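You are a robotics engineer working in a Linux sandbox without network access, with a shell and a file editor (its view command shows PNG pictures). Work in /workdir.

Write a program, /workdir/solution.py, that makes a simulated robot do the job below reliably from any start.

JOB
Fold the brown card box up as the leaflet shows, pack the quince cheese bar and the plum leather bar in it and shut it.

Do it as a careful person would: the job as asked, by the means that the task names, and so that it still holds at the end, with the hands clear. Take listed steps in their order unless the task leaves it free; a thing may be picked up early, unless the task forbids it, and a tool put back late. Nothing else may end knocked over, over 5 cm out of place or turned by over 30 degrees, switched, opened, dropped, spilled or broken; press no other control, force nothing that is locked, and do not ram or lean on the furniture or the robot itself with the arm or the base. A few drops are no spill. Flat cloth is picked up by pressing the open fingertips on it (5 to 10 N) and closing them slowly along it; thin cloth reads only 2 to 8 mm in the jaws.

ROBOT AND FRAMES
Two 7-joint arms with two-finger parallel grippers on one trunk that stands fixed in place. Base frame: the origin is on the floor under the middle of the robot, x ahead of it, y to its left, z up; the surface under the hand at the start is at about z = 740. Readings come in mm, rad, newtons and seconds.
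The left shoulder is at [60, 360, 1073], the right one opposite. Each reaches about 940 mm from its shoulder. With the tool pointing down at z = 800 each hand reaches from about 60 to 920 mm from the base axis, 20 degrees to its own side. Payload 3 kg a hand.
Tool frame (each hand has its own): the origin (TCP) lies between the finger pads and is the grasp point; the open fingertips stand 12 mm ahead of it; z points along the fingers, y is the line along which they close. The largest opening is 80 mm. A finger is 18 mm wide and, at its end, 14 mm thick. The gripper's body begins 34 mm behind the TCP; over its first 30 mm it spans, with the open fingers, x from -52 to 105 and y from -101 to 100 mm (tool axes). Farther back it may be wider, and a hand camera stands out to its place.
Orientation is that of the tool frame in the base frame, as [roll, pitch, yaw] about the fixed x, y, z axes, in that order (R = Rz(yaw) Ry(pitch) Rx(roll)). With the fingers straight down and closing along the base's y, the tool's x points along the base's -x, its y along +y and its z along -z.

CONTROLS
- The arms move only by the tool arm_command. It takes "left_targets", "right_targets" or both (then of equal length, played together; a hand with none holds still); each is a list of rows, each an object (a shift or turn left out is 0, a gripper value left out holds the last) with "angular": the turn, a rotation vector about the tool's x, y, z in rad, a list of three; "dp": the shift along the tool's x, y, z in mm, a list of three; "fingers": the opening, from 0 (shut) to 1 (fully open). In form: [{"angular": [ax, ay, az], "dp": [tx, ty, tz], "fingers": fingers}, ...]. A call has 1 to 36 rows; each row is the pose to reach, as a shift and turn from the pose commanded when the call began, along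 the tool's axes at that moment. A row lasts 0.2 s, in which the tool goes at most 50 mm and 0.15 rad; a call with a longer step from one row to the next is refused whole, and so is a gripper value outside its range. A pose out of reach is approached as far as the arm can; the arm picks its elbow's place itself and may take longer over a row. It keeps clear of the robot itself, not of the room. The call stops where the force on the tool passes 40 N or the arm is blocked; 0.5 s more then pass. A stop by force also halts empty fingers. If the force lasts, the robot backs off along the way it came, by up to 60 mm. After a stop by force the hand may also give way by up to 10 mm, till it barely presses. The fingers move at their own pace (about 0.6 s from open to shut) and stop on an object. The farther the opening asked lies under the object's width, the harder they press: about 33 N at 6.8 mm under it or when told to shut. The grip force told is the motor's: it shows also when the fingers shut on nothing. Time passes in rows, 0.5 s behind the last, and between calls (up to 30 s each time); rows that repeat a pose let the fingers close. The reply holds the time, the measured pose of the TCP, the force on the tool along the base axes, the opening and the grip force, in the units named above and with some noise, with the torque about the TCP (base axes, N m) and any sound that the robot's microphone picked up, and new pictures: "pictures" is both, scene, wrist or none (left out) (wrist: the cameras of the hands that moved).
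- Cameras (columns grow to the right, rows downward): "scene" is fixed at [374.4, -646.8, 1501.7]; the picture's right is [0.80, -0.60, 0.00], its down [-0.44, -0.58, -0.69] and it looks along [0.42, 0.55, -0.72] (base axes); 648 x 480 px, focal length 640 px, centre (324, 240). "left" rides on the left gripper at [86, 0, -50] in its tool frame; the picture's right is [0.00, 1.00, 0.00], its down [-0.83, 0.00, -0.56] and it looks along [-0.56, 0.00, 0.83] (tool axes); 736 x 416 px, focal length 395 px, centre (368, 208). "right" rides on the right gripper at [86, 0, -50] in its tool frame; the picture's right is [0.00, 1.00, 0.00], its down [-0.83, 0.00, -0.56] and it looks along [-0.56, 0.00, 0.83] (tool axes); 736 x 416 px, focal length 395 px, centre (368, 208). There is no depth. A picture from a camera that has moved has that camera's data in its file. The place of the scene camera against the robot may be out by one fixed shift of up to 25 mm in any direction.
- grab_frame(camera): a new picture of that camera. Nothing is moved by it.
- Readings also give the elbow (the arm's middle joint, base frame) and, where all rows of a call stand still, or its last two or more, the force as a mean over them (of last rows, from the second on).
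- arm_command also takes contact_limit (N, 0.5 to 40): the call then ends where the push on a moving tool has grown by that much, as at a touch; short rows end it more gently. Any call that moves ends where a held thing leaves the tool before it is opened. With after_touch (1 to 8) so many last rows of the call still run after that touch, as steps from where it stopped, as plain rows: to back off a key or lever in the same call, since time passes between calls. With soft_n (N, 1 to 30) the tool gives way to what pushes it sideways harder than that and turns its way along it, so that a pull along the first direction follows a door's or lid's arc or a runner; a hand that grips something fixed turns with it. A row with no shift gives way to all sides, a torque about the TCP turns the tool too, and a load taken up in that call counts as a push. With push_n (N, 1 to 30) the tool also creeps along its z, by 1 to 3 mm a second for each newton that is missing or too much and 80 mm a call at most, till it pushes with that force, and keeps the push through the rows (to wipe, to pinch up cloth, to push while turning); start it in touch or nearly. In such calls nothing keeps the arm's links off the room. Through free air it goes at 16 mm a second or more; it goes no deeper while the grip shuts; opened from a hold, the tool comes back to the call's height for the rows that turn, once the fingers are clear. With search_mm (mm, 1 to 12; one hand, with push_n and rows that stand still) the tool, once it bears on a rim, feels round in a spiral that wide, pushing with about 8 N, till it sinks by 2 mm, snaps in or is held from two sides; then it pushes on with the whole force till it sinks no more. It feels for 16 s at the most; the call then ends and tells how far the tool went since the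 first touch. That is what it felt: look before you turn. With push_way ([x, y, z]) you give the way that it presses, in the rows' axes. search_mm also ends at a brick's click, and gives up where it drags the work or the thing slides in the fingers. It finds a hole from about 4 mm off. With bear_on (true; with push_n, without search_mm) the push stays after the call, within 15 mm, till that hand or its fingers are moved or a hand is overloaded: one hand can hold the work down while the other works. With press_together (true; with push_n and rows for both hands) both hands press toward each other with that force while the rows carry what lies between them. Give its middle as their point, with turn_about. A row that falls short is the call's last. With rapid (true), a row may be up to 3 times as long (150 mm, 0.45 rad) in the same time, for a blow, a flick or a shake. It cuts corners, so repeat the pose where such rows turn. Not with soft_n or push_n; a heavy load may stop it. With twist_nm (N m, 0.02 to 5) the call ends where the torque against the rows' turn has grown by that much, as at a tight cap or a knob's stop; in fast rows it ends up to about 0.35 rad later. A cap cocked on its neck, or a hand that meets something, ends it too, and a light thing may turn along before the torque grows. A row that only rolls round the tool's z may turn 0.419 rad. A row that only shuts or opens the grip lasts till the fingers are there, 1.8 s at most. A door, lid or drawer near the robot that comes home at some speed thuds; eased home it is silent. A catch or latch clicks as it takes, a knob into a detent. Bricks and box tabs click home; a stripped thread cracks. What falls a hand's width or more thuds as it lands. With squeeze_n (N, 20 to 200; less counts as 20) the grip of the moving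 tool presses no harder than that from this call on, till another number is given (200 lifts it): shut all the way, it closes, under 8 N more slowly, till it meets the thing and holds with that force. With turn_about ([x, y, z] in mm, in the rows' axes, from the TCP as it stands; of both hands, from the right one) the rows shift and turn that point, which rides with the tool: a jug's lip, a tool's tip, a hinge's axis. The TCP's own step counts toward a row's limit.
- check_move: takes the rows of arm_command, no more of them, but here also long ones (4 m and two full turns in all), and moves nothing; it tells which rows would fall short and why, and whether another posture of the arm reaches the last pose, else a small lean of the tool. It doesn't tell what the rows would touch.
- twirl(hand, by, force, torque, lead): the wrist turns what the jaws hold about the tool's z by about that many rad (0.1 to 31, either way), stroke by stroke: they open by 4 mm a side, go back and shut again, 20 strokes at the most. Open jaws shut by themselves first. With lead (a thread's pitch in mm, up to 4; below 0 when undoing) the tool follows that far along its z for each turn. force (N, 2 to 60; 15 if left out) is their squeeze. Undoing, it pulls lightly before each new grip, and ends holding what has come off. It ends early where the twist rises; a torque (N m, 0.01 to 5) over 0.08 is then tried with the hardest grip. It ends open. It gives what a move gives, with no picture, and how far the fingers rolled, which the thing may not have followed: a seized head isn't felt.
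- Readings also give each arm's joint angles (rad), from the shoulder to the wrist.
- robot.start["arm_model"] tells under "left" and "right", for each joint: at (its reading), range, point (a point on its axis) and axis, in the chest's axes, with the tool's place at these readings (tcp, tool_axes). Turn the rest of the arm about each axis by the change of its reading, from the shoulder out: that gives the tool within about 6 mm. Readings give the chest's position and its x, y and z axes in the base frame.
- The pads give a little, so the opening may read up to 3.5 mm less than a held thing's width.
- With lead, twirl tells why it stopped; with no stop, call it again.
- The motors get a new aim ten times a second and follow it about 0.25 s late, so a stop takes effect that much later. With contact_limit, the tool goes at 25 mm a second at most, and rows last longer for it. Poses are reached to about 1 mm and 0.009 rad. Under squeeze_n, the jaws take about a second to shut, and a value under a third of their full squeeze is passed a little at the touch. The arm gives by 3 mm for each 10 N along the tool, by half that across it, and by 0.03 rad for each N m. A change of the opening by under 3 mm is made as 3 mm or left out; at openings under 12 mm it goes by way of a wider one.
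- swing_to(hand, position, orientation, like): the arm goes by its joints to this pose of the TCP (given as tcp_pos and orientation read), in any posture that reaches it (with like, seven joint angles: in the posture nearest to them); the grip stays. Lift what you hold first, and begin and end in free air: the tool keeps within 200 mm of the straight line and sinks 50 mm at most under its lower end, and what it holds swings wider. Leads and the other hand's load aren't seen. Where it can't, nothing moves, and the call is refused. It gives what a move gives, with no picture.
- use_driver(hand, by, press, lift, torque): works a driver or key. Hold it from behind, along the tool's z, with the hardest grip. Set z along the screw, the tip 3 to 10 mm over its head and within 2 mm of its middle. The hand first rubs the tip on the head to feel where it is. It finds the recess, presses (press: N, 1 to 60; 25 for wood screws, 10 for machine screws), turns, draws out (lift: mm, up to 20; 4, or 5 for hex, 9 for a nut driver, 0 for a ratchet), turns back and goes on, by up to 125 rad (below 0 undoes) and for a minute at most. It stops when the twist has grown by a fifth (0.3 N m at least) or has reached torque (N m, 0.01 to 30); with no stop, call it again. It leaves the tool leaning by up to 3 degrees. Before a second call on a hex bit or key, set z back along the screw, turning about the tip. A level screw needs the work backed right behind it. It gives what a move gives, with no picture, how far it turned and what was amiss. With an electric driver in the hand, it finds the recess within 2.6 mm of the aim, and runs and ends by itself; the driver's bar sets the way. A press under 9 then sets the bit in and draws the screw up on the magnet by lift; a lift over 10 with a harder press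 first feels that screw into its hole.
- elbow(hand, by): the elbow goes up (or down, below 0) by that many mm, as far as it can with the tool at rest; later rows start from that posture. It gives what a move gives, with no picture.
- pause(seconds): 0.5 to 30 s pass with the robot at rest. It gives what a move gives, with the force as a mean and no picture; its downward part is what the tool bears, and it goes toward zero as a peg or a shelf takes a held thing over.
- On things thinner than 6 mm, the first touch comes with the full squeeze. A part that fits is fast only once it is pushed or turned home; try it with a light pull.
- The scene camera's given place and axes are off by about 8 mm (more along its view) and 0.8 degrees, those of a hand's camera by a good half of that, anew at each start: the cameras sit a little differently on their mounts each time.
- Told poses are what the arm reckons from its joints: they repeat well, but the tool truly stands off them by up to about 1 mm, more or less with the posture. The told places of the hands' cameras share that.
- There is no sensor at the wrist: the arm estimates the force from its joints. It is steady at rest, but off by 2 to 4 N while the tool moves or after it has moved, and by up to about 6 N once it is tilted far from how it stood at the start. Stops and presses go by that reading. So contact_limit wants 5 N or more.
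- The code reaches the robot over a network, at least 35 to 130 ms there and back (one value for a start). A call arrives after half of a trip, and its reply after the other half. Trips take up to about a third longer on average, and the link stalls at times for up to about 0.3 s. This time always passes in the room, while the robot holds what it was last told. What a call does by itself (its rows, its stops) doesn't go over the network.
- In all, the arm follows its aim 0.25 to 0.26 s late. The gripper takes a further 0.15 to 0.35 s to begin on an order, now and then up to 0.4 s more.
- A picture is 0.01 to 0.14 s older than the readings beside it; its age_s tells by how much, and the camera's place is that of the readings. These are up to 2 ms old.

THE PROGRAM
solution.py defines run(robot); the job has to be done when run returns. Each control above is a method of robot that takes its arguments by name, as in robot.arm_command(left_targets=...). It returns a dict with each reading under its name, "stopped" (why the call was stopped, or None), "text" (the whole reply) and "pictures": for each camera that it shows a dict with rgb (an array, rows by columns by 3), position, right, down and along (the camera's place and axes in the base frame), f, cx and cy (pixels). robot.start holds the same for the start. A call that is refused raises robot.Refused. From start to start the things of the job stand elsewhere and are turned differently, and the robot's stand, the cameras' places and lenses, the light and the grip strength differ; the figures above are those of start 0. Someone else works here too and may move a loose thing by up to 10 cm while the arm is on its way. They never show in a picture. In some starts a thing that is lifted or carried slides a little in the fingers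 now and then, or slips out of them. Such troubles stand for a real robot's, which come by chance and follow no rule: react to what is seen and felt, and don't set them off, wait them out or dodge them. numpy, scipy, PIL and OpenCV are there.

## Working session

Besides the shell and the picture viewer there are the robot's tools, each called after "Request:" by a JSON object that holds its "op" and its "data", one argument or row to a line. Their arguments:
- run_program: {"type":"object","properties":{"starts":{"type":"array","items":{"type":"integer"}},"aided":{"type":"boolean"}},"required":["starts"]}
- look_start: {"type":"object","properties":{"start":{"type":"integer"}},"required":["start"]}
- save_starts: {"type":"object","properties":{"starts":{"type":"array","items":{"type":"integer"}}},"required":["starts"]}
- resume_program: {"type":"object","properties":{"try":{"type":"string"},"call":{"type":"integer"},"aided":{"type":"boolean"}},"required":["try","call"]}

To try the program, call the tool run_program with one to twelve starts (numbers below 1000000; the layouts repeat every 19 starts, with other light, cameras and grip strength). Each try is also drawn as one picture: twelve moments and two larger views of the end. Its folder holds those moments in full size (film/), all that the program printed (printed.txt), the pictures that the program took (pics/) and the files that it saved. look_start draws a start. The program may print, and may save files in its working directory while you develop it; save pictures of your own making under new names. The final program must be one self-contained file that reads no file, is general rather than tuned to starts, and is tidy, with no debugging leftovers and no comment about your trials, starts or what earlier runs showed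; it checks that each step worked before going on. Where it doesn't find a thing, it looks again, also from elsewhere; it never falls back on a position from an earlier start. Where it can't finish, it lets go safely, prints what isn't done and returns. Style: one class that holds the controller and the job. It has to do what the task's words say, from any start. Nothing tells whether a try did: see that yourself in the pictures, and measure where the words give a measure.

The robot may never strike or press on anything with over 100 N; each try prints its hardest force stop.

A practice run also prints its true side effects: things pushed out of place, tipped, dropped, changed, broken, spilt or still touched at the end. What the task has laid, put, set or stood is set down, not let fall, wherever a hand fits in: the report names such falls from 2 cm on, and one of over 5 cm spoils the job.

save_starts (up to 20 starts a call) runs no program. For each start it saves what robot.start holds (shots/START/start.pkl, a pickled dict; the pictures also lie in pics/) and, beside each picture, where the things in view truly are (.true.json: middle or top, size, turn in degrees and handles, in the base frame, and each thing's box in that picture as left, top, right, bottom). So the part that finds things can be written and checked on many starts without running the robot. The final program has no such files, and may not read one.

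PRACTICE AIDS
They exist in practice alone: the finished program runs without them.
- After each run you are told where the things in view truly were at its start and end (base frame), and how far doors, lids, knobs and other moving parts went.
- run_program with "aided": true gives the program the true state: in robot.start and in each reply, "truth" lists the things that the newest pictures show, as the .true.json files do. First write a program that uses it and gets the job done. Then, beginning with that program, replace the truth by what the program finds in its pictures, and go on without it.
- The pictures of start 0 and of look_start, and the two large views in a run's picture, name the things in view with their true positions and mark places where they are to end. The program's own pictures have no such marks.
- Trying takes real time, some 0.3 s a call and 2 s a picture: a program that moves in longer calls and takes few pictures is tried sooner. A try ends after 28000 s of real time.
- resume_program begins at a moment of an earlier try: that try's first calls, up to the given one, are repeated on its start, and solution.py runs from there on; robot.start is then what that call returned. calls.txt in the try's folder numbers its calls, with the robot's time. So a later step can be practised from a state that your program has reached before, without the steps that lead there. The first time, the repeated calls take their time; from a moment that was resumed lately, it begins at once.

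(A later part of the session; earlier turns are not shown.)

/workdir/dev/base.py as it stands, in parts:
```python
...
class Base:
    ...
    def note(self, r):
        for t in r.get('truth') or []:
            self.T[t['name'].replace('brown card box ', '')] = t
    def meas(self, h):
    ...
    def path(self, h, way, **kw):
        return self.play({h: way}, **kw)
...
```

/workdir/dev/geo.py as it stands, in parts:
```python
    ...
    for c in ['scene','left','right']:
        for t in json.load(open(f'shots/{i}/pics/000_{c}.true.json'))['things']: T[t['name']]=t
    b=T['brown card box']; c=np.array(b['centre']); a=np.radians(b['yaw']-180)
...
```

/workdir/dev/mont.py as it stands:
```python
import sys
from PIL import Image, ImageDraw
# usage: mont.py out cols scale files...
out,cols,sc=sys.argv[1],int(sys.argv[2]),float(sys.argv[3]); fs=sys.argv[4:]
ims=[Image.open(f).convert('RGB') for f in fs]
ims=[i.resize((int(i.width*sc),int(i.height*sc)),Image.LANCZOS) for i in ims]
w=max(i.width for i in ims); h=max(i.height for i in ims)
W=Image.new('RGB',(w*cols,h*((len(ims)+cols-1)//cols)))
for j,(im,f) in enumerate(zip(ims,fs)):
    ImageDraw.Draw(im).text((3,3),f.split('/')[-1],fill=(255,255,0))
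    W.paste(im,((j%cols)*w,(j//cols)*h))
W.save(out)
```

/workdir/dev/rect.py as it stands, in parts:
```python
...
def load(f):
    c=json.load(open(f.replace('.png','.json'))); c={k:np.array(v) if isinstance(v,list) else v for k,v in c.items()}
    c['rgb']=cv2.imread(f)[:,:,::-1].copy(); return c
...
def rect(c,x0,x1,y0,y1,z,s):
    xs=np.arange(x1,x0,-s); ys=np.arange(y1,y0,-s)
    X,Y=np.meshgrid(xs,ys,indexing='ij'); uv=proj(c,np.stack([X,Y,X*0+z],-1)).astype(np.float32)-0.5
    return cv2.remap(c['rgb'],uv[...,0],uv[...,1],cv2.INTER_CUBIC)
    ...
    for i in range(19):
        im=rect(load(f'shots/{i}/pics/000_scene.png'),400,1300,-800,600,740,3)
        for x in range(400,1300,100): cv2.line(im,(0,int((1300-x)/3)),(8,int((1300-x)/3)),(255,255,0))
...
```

View /workdir/runs/032_start14/film.png

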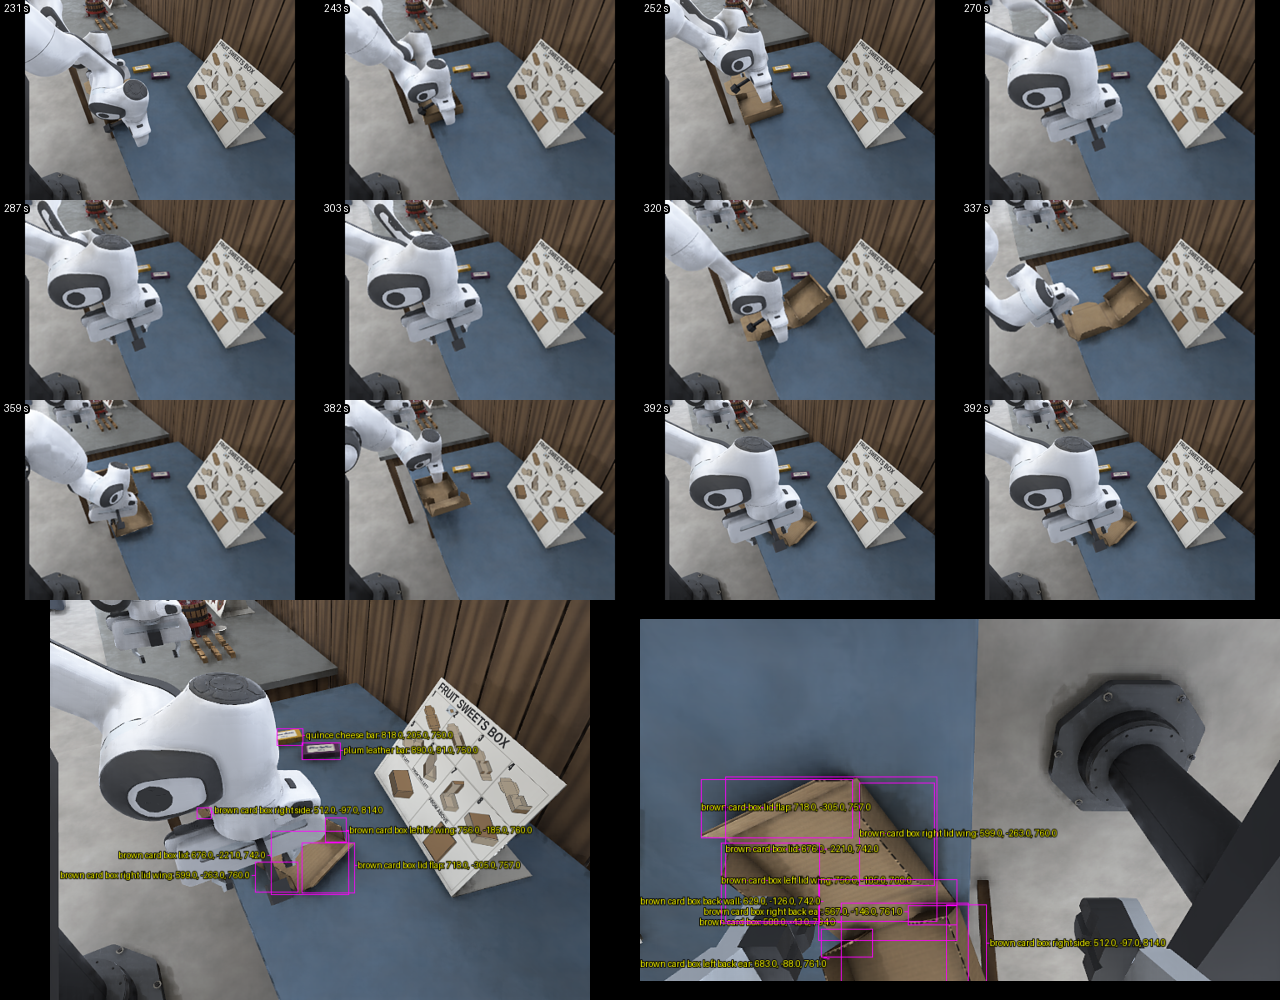

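View /workdir/pics/leaf.png

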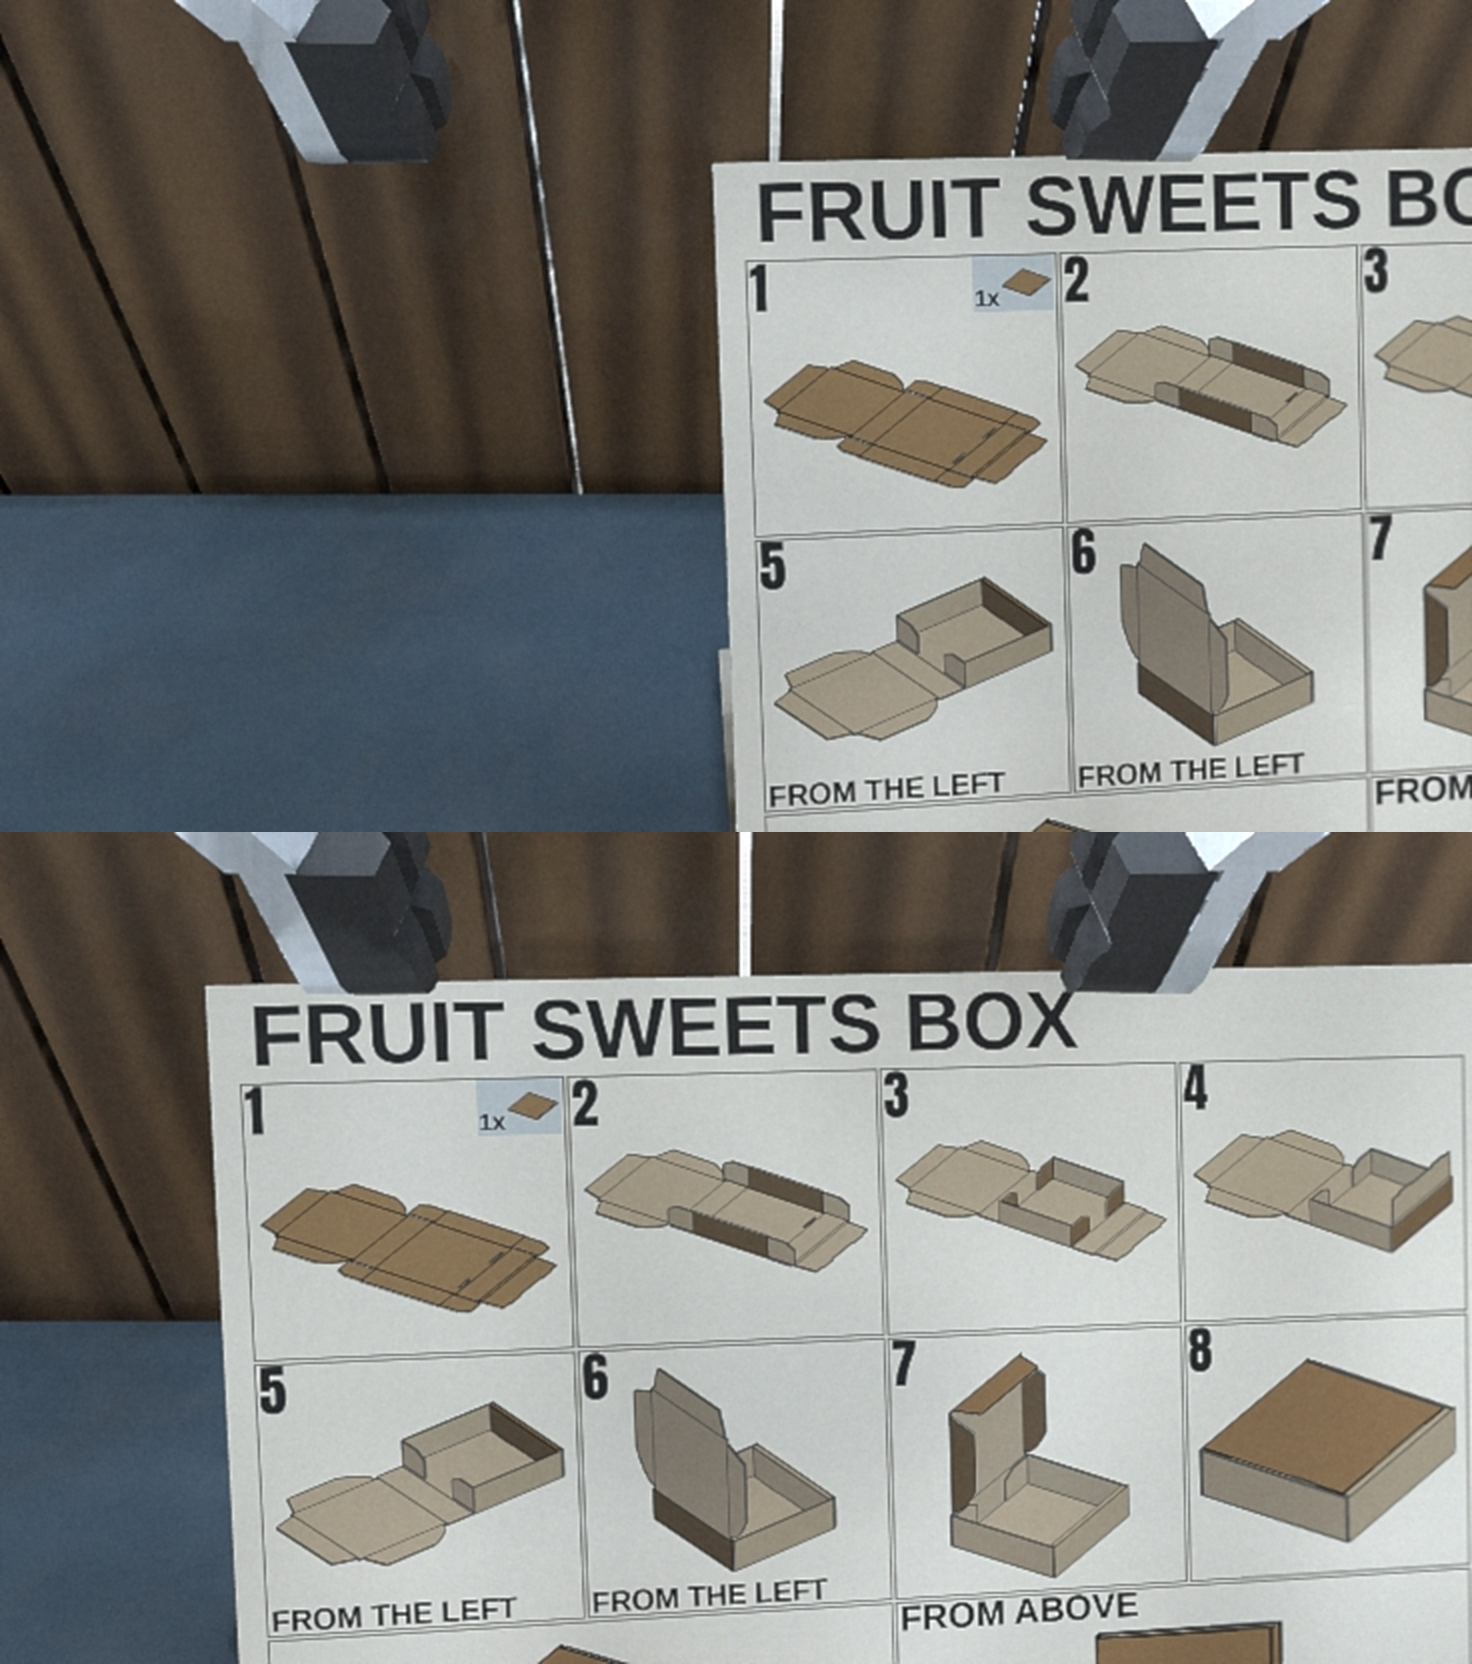

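```bash
cd /workdir; python3 dev/mont.py pics/a.png 2 1 runs/024_start14/pics/023_right.png runs/024_start14/pics/087_left.png runs/024_start14/pics/088_right.png runs/027_start14/pics/124_left.png runs/031_start14/pics/147_left.png runs/033_start14/pics/228_left.png
```

```text
(no output)
```

View /workdir/pics/a.png

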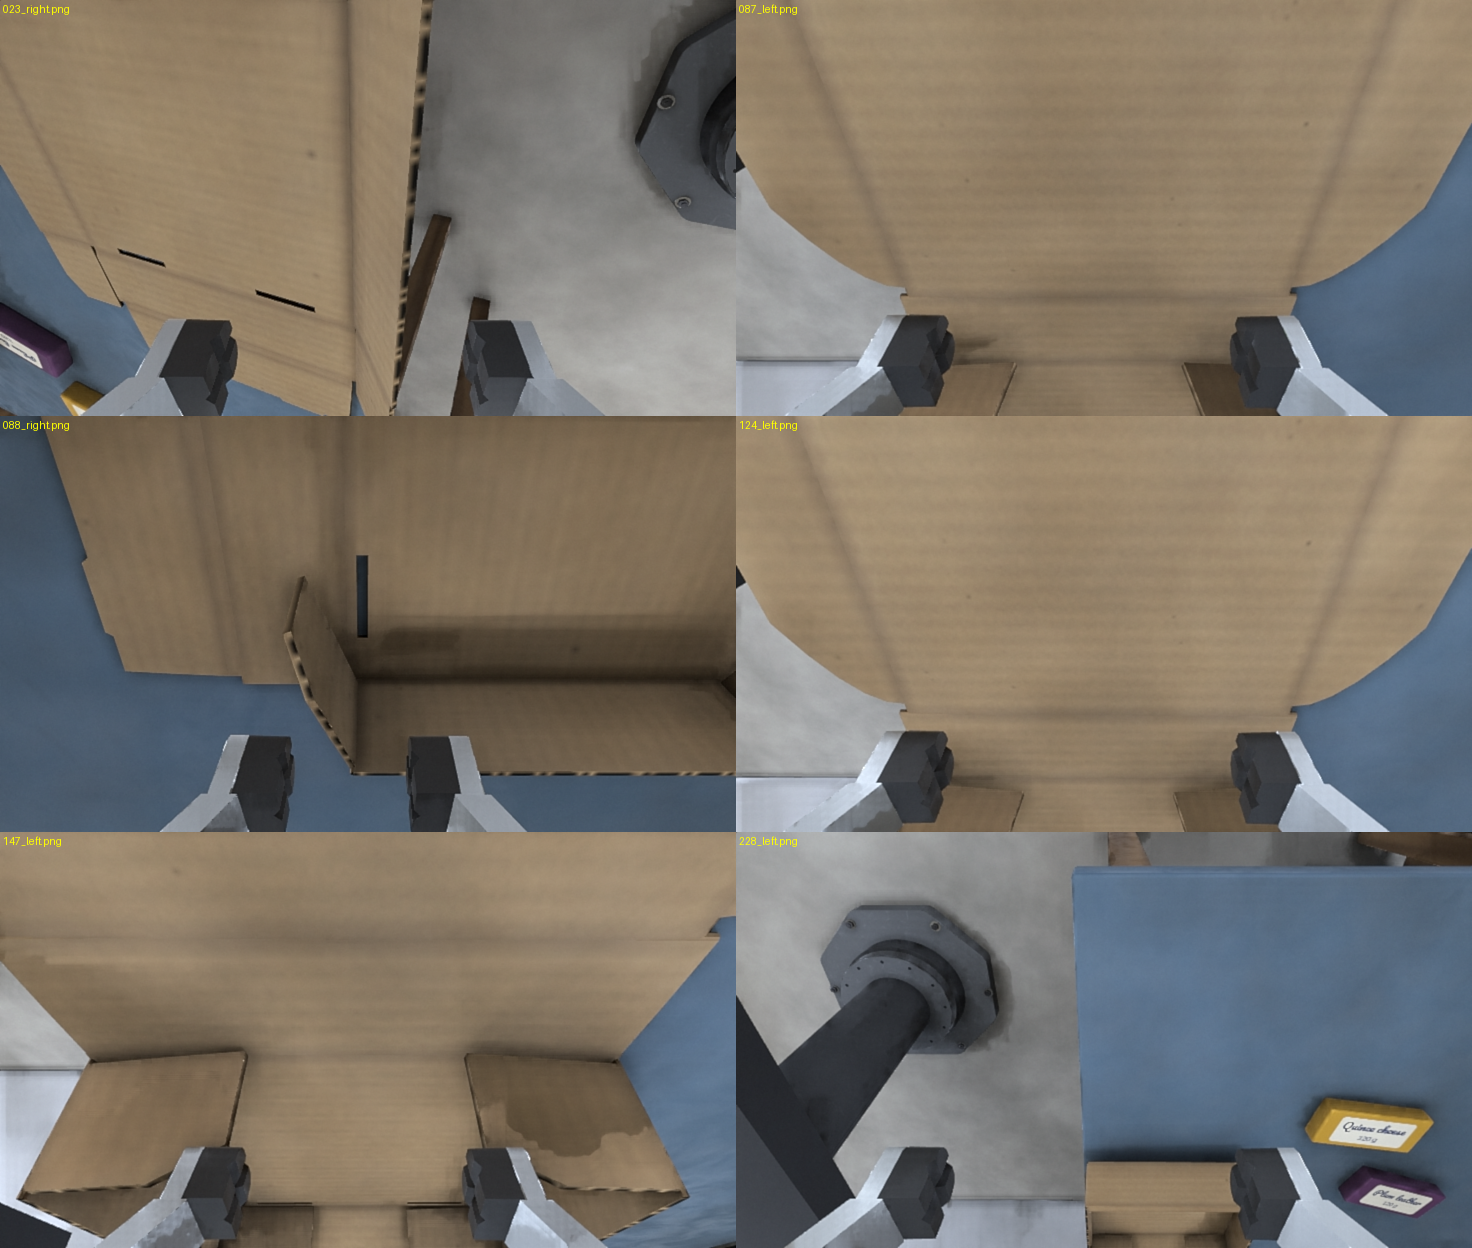

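```bash
cd /workdir; cat > dev/lay.py <<'EOF'
import json,pickle,numpy as np,cv2,sys
sys.path.insert(0,'dev')
from rect import *
T=[]
for i in range(19):
    th={}
    for c in ['scene','left','right']:
        for t in json.load(open(f'shots/{i}/pics/000_{c}.true.json'))['things']: th[t['name']]=t
    s=pickle.load(open(f'shots/{i}/start.pkl','rb'))
    b=th['brown card box']
    out='%2d box %s yaw %4d'%(i,b['centre'][:2],(b['yaw'])%360-180)
    for n in ('quince cheese bar','plum leather bar'):
        if n in th:
            t=th[n]; out+=' | %s %s yaw %4d d %d'%(n[0],t['centre'][:2],(t['yaw']+90)%180-90,np.hypot(t['centre'][0]-60,t['centre'][1]-360))
    out+=' L%s R%s'%(np.round(s['left_tcp_pos']).astype(int).tolist(),np.round(s['right_tcp_pos']).astype(int).tolist())
    print(out,[k for k in th if 'brown' not in k and 'bar' not in k])
    im=rect(load(f'shots/{i}/pics/000_scene.png'),400,1300,-800,600,740,3.5)
    for x in range(400,1300,100): cv2.line(im,(0,int((1300-x)/3.5)),(8,int((1300-x)/3.5)),(255,255,0))
    for y in range(-800,600,100): cv2.line(im,(int((600-y)/3.5),0),(int((600-y)/3.5),8 if y else 300),(255,255,0))
    cv2.putText(im,str(i),(12,30),0,0.8,(0,255,0),2)
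    T.append(im)
T.append(T[0]*0)
cv2.imwrite('pics/a.png',np.vstack([np.hstack(T[k:k+4]) for k in range(0,20,4)])[:,:,::-1])
EOF
python3 dev/lay.py
```

```text
 0 box [685.0, -94.0] yaw   25 | q [622.0, 224.0] yaw   64 d 578 | p [845.0, 185.0] yaw   88 d 804 L[640, 263, 987] R[650, -254, 1062] []
 1 box [676.0, -277.0] yaw  -20 | q [605.0, 43.0] yaw   54 d 630 | p [833.0, 47.0] yaw   43 d 833 L[420, 575, 1024] R[486, -416, 1021] []
 2 box [647.0, -337.0] yaw   -3 | q [622.0, -62.0] yaw   83 d 702 | p [744.0, -57.0] yaw   -7 d 801 L[410, 31, 1079] R[414, -350, 1079] []
 3 box [684.0, -155.0] yaw  -25 | q [582.0, 165.0] yaw   53 d 557 | p [766.0, 89.0] yaw  -74 d 756 L[595, 174, 985] R[465, -283, 1067] []
 4 box [691.0, -253.0] yaw  -25 | q [600.0, 0.0] yaw   23 d 648 | p [768.0, 27.0] yaw   27 d 782 L[420, 576, 1038] R[476, -388, 1056] []
 5 box [702.0, -107.0] yaw   -5 | q [687.0, 233.0] yaw   85 d 639 | p [808.0, 105.0] yaw   -5 d 790 L[588, 248, 1006] R[490, -204, 1060] []
 6 box [675.0, -325.0] yaw  -23 | q [661.0, -36.0] yaw  -21 d 719 | p [848.0, -23.0] yaw   73 d 876 L[552, 37, 1039] R[541, -394, 1064] []
 7 box [701.0, -188.0] yaw    2 | q [660.0, 140.0] yaw   51 d 639 | p [881.0, 165.0] yaw  -64 d 843 L[582, 175, 1070] R[599, -281, 1022] []
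 8 box [699.0, -194.0] yaw    0 | q [585.0, 156.0] yaw   87 d 563 | p [702.0, 111.0] yaw   79 d 688 L[581, 263, 1022] R[599, -242, 1003] []
 9 box [701.0, -274.0] yaw  -32 | q [710.0, -15.0] yaw  -58 d 750 | p [911.0, -126.0] yaw  -66 d 979 L[481, 65, 1004] R[444, -279, 1057] []
10 box [691.0, -227.0] yaw   22 | q [692.0, 91.0] yaw   45 d 686 | p [870.0, 74.0] yaw  -74 d 859 L[545, 102, 1060] R[608, -301, 997] []
11 box [674.0, -275.0] yaw    7 | q [681.0, 17.0] yaw  -25 d 709 | p [819.0, 15.0] yaw   47 d 833 L[423, 571, 1071] R[565, -376, 1065] []
12 box [701.0, -136.0] yaw   -3 | q [732.0, 117.0] yaw   67 d 714 | p [885.0, 94.0] yaw  -69 d 866 L[528, 234, 1017] R[615, -333, 1051] []
13 box [701.0, -147.0] yaw    6 | q [667.0, 112.0] yaw  -58 d 655 | p [899.0, 167.0] yaw   -5 d 860 L[592, 257, 1070] R[585, -282, 992] []
14 box [729.0, -227.0] yaw    1 | q [818.0, 205.0] yaw   -9 d 773 | p [890.0, 91.0] yaw  -19 d 872 L[582, 153, 999] R[549, -253, 983] []
15 box [716.0, -325.0] yaw   -3 | q [699.0, 141.0] yaw   50 d 675 | p [646.0, -64.0] yaw    0 d 723 L[567, 131, 1010] R[524, -407, 1011] []
16 box [715.0, -208.0] yaw   -8 | q [609.0, 119.0] yaw   79 d 599 | p [769.0, 155.0] yaw  -39 d 738 L[526, 166, 1047] R[529, -240, 1059] []
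17 box [696.0, -177.0] yaw   -1 | q [634.0, 200.0] yaw   52 d 595 | p [783.0, 111.0] yaw   42 d 764 L[567, 230, 976] R[532, -260, 995] []
18 box [664.0, -221.0] yaw   -9 | q [731.0, 35.0] yaw   -4 d 745 | p [650.0, 201.0] yaw  -37 d 611 L[637, 180, 1081] R[485, -290, 1054] []
```

View /workdir/pics/a.png

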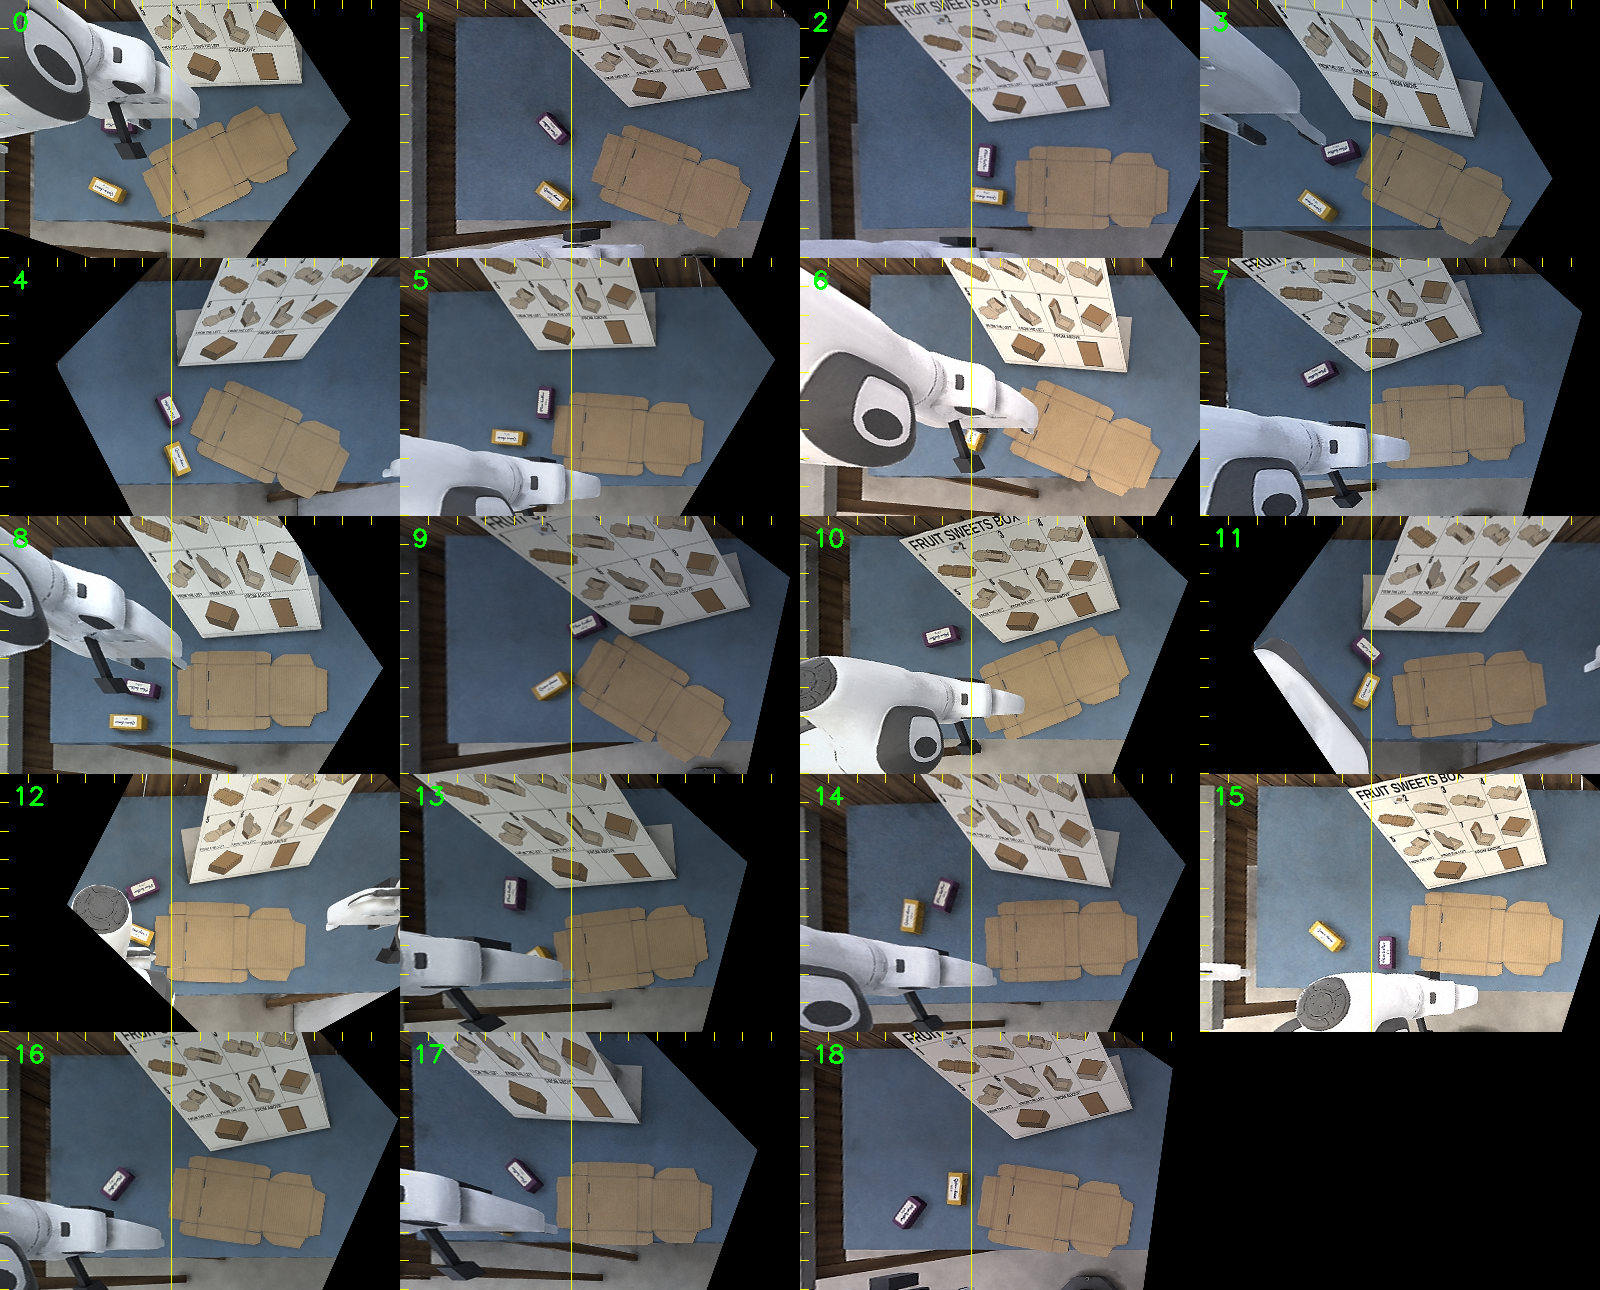

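```bash
cd /workdir; cat runs/036_start14/printed.txt | cut -c1-200; echo; sed -n '/^def run/,$p' runs/034_start14/solution.py; cat runs/034_start14/printed.txt | cut -c1-200 | head -20; sed -n '/^def run/,$p' runs/033_start14/solution.py; cat runs/033_start14/printed.txt | cut -c1-200 | head -40
```

```text
ready t=455 box 622 180 741 -179 0 | BW=90.4 LID=71.0 LF=51.5 | l[  0.3 121.2  70. ] F[-0.9 -1.9 -3. ] r[ 29.  -60.5  55. ] F[ 1.8 -1.5  0.7]
horn t=458 box 622 180 741 -179 0 | BW=90.2 LID=68.5 LF=103.5 | l[-0.5 81.9 55.7] F[-0.6 -1.7 -2.8] r[ 29.2 -61.1  57.1] F[ 1.9 -4.3  4.2]
e 13 t=459 box 623 181 741 -179 0 | BW=90.5 LID=68.8 LF=104.6 | l[-0.5 82.6 54.8] F[ 1.  -1.4 -5.1] r[ 30.7 -59.2  56.7] F[-3.1 -6.5 10.6]
e 10 t=460 box 623 181 741 -179 0 | BW=87.7 LID=81.0 LF=108.5 | l[-0.3 82.2 55.9] F[-0.4  0.9 -2.9] r[ 30.8 -58.8  48.4] F[ 1.5 -5.   1.7]
e 7 t=461 box 623 181 741 -179 0 | BW=87.6 LID=82.5 LF=108.6 | l[-0.3 82.9 55.7] F[-0.7  1.4 -3.5] r[ 30.8 -58.7  47.1] F[-0.3 -6.4  4.2]
away t=462 box 623 182 741 -179 0 | BW=86.7 LID=85.1 LF=91.0 | l[ -0.9 108.4  60.6] F[-1.6 -2.  -2.2] r[ 30.6 -58.3  45.7] F[ 1.5 -3.1  3.2]
e 3 t=463 box 623 182 741 -179 0 | BW=87.1 LID=89.6 LF=89.2 | l[ -1.  108.4  60.6] F[-1.7 -2.2 -2.3] r[ 30.3 -57.   41.3] F[ 1.4 -0.9  2.5]
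e 0 t=465 box 623 182 741 -179 0 | BW=87.3 LID=92.3 LF=87.2 | l[ -1.  108.4  60.5] F[-1.6 -2.  -2.3] r[ 30.  -56.7  38.4] F[ 1.2 -0.3  3.9]
e -3 t=466 box 623 182 741 -179 0 | BW=87.5 LID=93.8 LF=86.0 | l[ -1.  108.4  60.6] F[-1.6 -2.2 -2.3] r[ 30.3 -56.6  36.9] F[ 1.5 -1.3  3.7]
e -6 t=467 box 623 182 741 -179 0 | BW=87.5 LID=94.8 LF=86.0 | l[ -1.1 108.4  60.6] F[-1.6 -2.2 -2.2] r[ 30.  -56.4  35.6] F[-0.6 -0.5  6.8]
free t=474 box 622 181 741 -179 0 | BW=87.5 LID=94.8 LF=86.0 | l[  0.2 147.1  75.9] F[-3.2 -0.1 -2.3] r[  27.2 -156.2  192.2] F[1.4 0.3 1.8]
press 56 t=478 box 622 181 741 -179 0 | BW=87.5 LID=94.8 LF=86.0 | l[-0.2 63.3 52.1] F[-1.2 -2.1 -1.1] r[  27.1 -156.1  192.2] F[2.8 0.2 0.1]
press 50 t=479 box 622 181 741 -179 0 | BW=87.5 LID=94.8 LF=86.0 | l[-0.4 63.4 48.5] F[-3.4 -1.8  3.7] r[  27.1 -156.1  192.3] F[2.8 0.2 0.1]
end t=491 box 622 181 741 -179 0 | BW=87.5 LID=94.8 LF=84.9 | l[ -0.8  88.1 196.1] F[-2.6 -1.4 -4.6] r[  27.2 -156.1  192.2] F[ 0.7 -1.6 -0.1]

def run(robot):
    j = Job(robot)
    j.snap('left'); j.snap('right'); j.where(True)
    j.path('right', [j.rear(17)])
    j.path('left', [(j.cmd['left'][0] + V(0, 70, 0),)])
    j.path('left', [j.horn(150, 150), j.horn(115, 72)], astep=0.145); j.snap('left'); j.show('ready')
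    for k in ((95, 70), (84, 64), (74, 58)):
        j.path('left', [j.horn(*k)], step=5); j.snap('left'); j.snap('right'); j.show('horn %d' % k[0])
    for e in (13, 10, 7):
        j.path('right', [j.rear(e)], step=2); j.snap('left'); j.snap('right'); j.show('e %d' % e)
    j.path('left', [j.horn(120, 75)]); j.snap('left'); j.show('away')
    for e in (3, 0, -3, -6):
        j.path('right', [j.rear(e)], step=2); j.snap('left'); j.snap('right'); j.show('e %d' % e)
    j.path('right', [(j.cmd['right'][0] + V(0, -60, 120),)]); j.wait(3); j.snap('left'); j.snap('right'); j.show('free')
    j.path('left', [j.horn(120, 110), j.horn(55, 90), j.horn(55, 62)])
    for z in (56, 52, 48):
        j.path('left', [j.horn(55, z)], step=2); j.snap('left'); j.snap('right'); j.show('press %d' % z)
    j.path('left', [j.horn(80, 200)]); j.wait(10); j.snap('left'); j.snap('right'); j.snap('scene'); j.show('end')
ready t=454 box 622 180 741 -179 0 | BW=90.4 FW=89.4 IW=89.1 LBE=89.9 LLW=90.2 LS=89.3 LID=70.7 LF=51.5 RBE=89.9 RLW=94.1 RS=89.2 WT=90.0 | l[ -0.2 122.9  68.2] F[-1.7 -2.8 -1.2] r[ 30.  -60.   55.6] 
horn 95 t=456 box 622 180 741 -179 0 | BW=90.1 FW=89.4 IW=89.1 LBE=89.6 LLW=90.2 LS=89.3 LID=69.6 LF=60.5 RBE=89.6 RLW=94.1 RS=89.2 WT=90.0 | l[  0.1 103.1  66.3] F[-0.3  0.9 -2.9] r[ 30.  -60.5  56.4
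horn 84 t=457 box 622 180 741 -179 0 | BW=90.3 FW=89.4 IW=89.1 LBE=89.8 LLW=90.2 LS=89.3 LID=68.5 LF=81.4 RBE=89.8 RLW=94.1 RS=89.2 WT=90.0 | l[-0.1 92.  60. ] F[-1.   1.7 -2.9] r[ 30.2 -60.5  57.2] F
horn 74 t=458 box 621 180 741 -179 0 | BW=90.3 FW=89.4 IW=89.1 LBE=89.8 LLW=90.2 LS=89.3 LID=68.9 LF=96.7 RBE=89.8 RLW=94.1 RS=89.2 WT=90.0 | l[-0.4 82.4 54.2] F[ 0.   1.7 -2. ] r[ 30.2 -60.4  56.9] F
e 13 t=459 box 622 180 741 -178 0 | BW=90.5 FW=89.4 IW=89.1 LBE=90.1 LLW=90.2 LS=89.3 LID=68.6 LF=97.0 RBE=90.1 RLW=94.1 RS=89.2 WT=90.0 | l[-0.6 82.1 54.1] F[ 0.7  2.3 -2.5] r[ 30.5 -60.   56.8] F[-2
e 10 t=460 box 622 180 741 -178 0 | BW=90.5 FW=89.4 IW=89.1 LBE=90.1 LLW=90.2 LS=89.3 LID=68.6 LF=97.0 RBE=90.1 RLW=94.1 RS=89.2 WT=90.0 | l[-0.6 82.3 54.1] F[ 0.9  3.  -2.7] r[ 30.7 -59.8  56.5] F[-4
e 7 t=462 box 623 181 741 -178 0 | BW=90.5 FW=89.4 IW=89.1 LBE=90.1 LLW=90.2 LS=89.3 LID=68.7 LF=97.4 RBE=90.1 RLW=94.1 RS=89.2 WT=90.0 | l[-0.4 83.5 54.1] F[-1.4  2.6 -2.3] r[ 31.8 -58.5  56.1] F[-3.
away t=463 box 623 181 741 -178 0 | BW=90.1 FW=89.4 IW=89.1 LBE=89.7 LLW=90.2 LS=89.3 LID=81.9 LF=41.8 RBE=89.7 RLW=94.1 RS=89.2 WT=90.0 | l[ -0.3 127.9  71. ] F[-1.5 -3.6 -3.8] r[ 30.1 -57.5  45.7] F
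e 3 t=464 box 623 181 741 -178 0 | BW=90.2 FW=89.4 IW=89.1 LBE=89.7 LLW=90.2 LS=89.3 LID=85.9 LF=41.5 RBE=89.7 RLW=94.1 RS=89.2 WT=90.0 | l[ -0.3 127.7  70.9] F[-1.5 -3.6 -2.9] r[ 30.2 -57.1  41.7] F[
e 0 t=465 box 623 181 741 -178 0 | BW=90.5 FW=89.4 IW=89.1 LBE=89.7 LLW=90.2 LS=89.3 LID=85.6 LF=41.4 RBE=89.7 RLW=94.1 RS=89.2 WT=90.0 | l[ -0.5 127.7  71. ] F[-1.5 -3.7 -2.9] r[ 30.3 -56.7  41.4] F[
e -3 t=466 box 623 181 741 -178 0 | BW=90.5 FW=89.4 IW=89.1 LBE=89.7 LLW=90.2 LS=89.3 LID=86.3 LF=34.3 RBE=89.7 RLW=94.1 RS=89.2 WT=90.0 | l[ -0.6 127.6  71.1] F[-1.4 -3.6 -3. ] r[ 30.3 -56.4  40.4] F
e -6 t=467 box 623 181 741 -178 0 | BW=90.5 FW=89.4 IW=89.1 LBE=89.7 LLW=90.2 LS=89.3 LID=86.6 LF=30.8 RBE=89.7 RLW=94.1 RS=89.2 WT=90.0 | l[ -0.6 127.6  71.1] F[-1.5 -3.8 -3. ] r[ 30.4 -56.5  39.9] F
free t=472 box 622 180 741 -178 0 | BW=53.5 FW=89.4 IW=89.1 LBE=86.8 LLW=90.2 LS=89.3 LID=52.2 LF=41.8 RBE=86.7 RLW=94.0 RS=89.2 WT=90.0 | l[ -0.4 127.9  70.9] F[-1.5 -2.1 -1.9] r[  29.8 -116.9  152.3
press 56 t=475 box 622 180 741 -178 0 | BW=53.5 FW=89.4 IW=89.1 LBE=86.7 LLW=90.2 LS=89.3 LID=52.3 LF=41.8 RBE=86.7 RLW=94.0 RS=89.2 WT=90.0 | l[ 0.1 62.5 51.7] F[-2.2 -2.6 -2. ] r[  30.1 -116.7  152.
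press 52 t=476 box 622 180 741 -178 0 | BW=53.5 FW=89.4 IW=89.1 LBE=86.7 LLW=90.2 LS=89.3 LID=52.3 LF=41.8 RBE=86.7 RLW=94.0 RS=89.2 WT=90.0 | l[-0.2 63.  48. ] F[-1.6 -2.2 -2.9] r[  30.2 -116.7  152.
press 48 t=477 box 622 180 741 -178 0 | BW=53.5 FW=89.4 IW=89.1 LBE=86.7 LLW=90.2 LS=89.3 LID=52.3 LF=41.8 RBE=86.7 RLW=94.0 RS=89.2 WT=90.0 | l[-0.3 62.9 44.4] F[-1.3 -1.  -3.9] r[  30.2 -116.8  152.
end t=489 box 622 180 741 -178 0 | BW=53.6 FW=89.4 IW=89.1 LBE=86.7 LLW=90.2 LS=89.3 LID=52.2 LF=41.9 RBE=86.7 RLW=94.0 RS=89.2 WT=90.0 | l[ -0.5  87.4 196. ] F[-1.6 -1.5 -1.4] r[  30.  -116.8  152.2]
def run(robot):
    j = Job(robot)
    j.edge = 523.5
    j.wait(1); j.snap('left'); j.snap('right'); j.where(True)
    j.rest('right'); j.snap('scene'); j.show('start')
    j.shift('left', j.edge + 105, 170)
    j.snap('scene')
    p = j.P(-33, -5, 0); j.bar('left', 'quince cheese bar', 0, p[0], p[1], j.yaw - 90, 3)
    j.bar('left', 'plum leather bar', 30, 790, 230, -10, 0)
    j.where(); p = j.P(35, -5, 0); j.bar('left', 'plum leather bar', 0, p[0], p[1], j.yaw - 90, 3)
    j.snap('scene'); j.show('packed')
    j.raise_lid('left', j.T['back wall']['now'], 51)
    j.where()
    p, R, f = j.rear(55)
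    j.to('right', (p + Z * 10 - Y * 60, R, f), 140); j.snap('right')
    j.path('right', [j.rear(55)]); j.snap('right'); j.show('rear')
    j.path('left', j.let_flap); j.snap('left'); j.show('let go')
    for es in ((50, 45, 40), (35, 30), (25, 21, 17)):
        j.path('right', [j.rear(e) for e in es], step=4); j.snap('left'); j.snap('right'); j.show('e %d' % es[-1])
start t=381 box 614 58 741 -179 0 | BW=29.3 FW=89.5 IW=98.8 LBE=83.6 LLW=90.2 LS=89.4 LID=-2.2 LF=46.9 RBE=83.3 RFE=89.6 RLW=94.2 RS=89.3 WT=80.2 | l[-76.9 347.9 228. ] F[ 0.2 -1.1 -0.8] r[ -78.4 -491
shifted t=390 box 627 170 741 179 0 | BW=29.4 FW=89.5 IW=98.7 LBE=83.6 LLW=90.2 LS=89.4 LID=-2.1 LF=46.9 RBE=83.3 RFE=89.6 RLW=94.1 RS=89.3 WT=80.3 | l[  1.4  83.5 125. ] F[-1.5 -0.8 -1.1]
bar grip 47.8 18.6
bar set o 47.8 t=399 box 627 170 741 179 0 | BW=29.4 FW=89.5 IW=98.7 LBE=83.6 LLW=90.2 LS=89.4 LID=-2.1 LF=46.9 RBE=83.3 RFE=89.6 RLW=94.1 RS=89.3 WT=80.3 | l[-32.1  -5.1  12. ] F[-0.4 -1.7 -1.7]
{'name': 'quince cheese bar', 'centre': [595.0, 166.0, 753.0], 'size': [110.0, 48.0, 20.0], 'yaw': -91.0, 'tilt': 0, 'foot_top_z': [743.0, 763.0]}
bar grip 0.0 24.8
bar set o 0.0 t=412 box 627 170 741 179 0 | BW=29.4 FW=89.5 IW=98.7 LBE=83.6 LLW=90.2 LS=89.4 LID=-2.1 LF=46.9 RBE=83.4 RFE=89.6 RLW=94.1 RS=89.3 WT=80.3 | l[162.4  61.5  35.3] F[-4.5  3.8 31.1]
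{'name': 'plum leather bar', 'centre': [966.0, 106.0, 750.0], 'size': [110.0, 48.0, 20.0], 'yaw': 18.0, 'tilt': 0, 'foot_top_z': [740.0, 760.0]}
   !! ['left hand out of reach, approached as far as the arm can: row 7 (row 7: the arm is stretched; short by 13.0 mm and 0.035 rad)']
   !! ['left hand out of reach, approached as far as the arm can: row 1 (row 1: the arm is stretched; short by 40.0 mm and 0.07 rad)']
bar grip 50.6 0.0
bar set o 0.0 t=423 box 626 170 741 180 0 | BW=29.4 FW=89.5 IW=98.7 LBE=83.6 LLW=90.2 LS=89.4 LID=-2.1 LF=46.9 RBE=83.4 RFE=89.6 RLW=94.1 RS=89.3 WT=80.3 | l[35.6 -5.3 11.2] F[-1.  -2.  -0.8]
{'name': 'plum leather bar', 'centre': [966.0, 106.0, 750.0], 'size': [110.0, 48.0, 20.0], 'yaw': 18.0, 'tilt': 0, 'foot_top_z': [740.0, 760.0]}
packed t=425 box 626 170 741 180 0 | BW=29.4 FW=89.5 IW=98.7 LBE=83.6 LLW=90.2 LS=89.4 LID=-2.1 LF=46.9 RBE=83.4 RFE=89.6 RLW=94.1 RS=89.3 WT=80.3 | l[36.  -5.9 91.3] F[-0.6 -0.6 -1.6] r[ -86.  -590.4
flap o 2.9 t=431 box 625 173 741 180 0 | BW=29.8 FW=89.5 IW=98.7 LBE=83.7 LLW=90.2 LS=89.4 LF=51.9 RBE=83.4 RFE=89.6 RLW=94.1 RS=89.3 WT=80.3 | l[ -29.1 -272.6  121.8] F[-0.5 -4.  -2.1]
up t=435 box 624 174 741 180 0 | BW=90.2 FW=89.5 IW=98.7 LBE=89.7 LLW=90.2 LS=89.3 LID=17.0 LF=55.0 RBE=89.7 RFE=89.6 RLW=94.1 RS=89.2 WT=80.3 | l[-29.4 -15.6 211.2] F[-1.5 -1.7  1.7]
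55 t=436 box 624 173 741 180 0 | BW=84.5 FW=89.5 IW=98.7 LBE=89.2 LLW=90.2 LS=89.3 LID=39.5 LF=52.9 RBE=89.2 RFE=89.6 RLW=94.1 RS=89.2 WT=80.3 | l[-29.7  22.9 185.6] F[-1.7 -2.8 -1.1]
rear t=441 box 624 173 741 180 0 | BW=86.8 FW=89.5 IW=98.7 LBE=89.3 LLW=90.2 LS=89.3 LID=37.6 LF=51.8 RBE=89.3 RFE=89.6 RLW=94.1 RS=89.2 WT=80.3 | l[-27.5  22.4 185.3] F[-5.2  0.2 -1.6] r[ 31.  -90.5 
let go t=443 box 623 174 741 180 0 | BW=90.4 FW=89.5 IW=98.7 LBE=89.9 LLW=90.2 LS=89.3 LID=33.9 LF=51.6 RBE=89.9 RFE=89.6 RLW=94.1 RS=89.2 WT=90.0 | l[-27.7  79.5 188.4] F[-3.2 -4.6 -4.2] r[ 30.8 -88.
e 40 t=445 box 623 177 741 -180 0 | BW=90.5 FW=89.5 IW=98.7 LBE=90.0 LLW=90.2 LS=89.3 LID=46.2 LF=51.6 RBE=90.0 RFE=89.6 RLW=94.1 RS=89.2 WT=90.0 | l[-27.7  80.2 188.2] F[-4.3 -4.2 -4.4] r[ 30.2 -74. 
e 30 t=447 box 623 177 741 -180 0 | BW=90.5 FW=89.5 IW=98.7 LBE=90.0 LLW=90.2 LS=89.3 LID=56.4 LF=51.6 RBE=90.0 RFE=89.6 RLW=94.1 RS=89.2 WT=90.0 | l[-27.7  80.2 188.2] F[-4.2 -4.4 -4.3] r[ 30.2 -66. 
e 17 t=448 box 623 177 741 -180 0 | BW=90.5 FW=89.5 IW=98.7 LBE=90.0 LLW=90.2 LS=89.3 LID=70.1 LF=51.5 RBE=90.0 RFE=89.6 RLW=94.1 RS=89.2 WT=90.0 | l[-27.7  80.2 188.3] F[-4.2 -4.3 -4.4] r[ 30.1 -59.8
```

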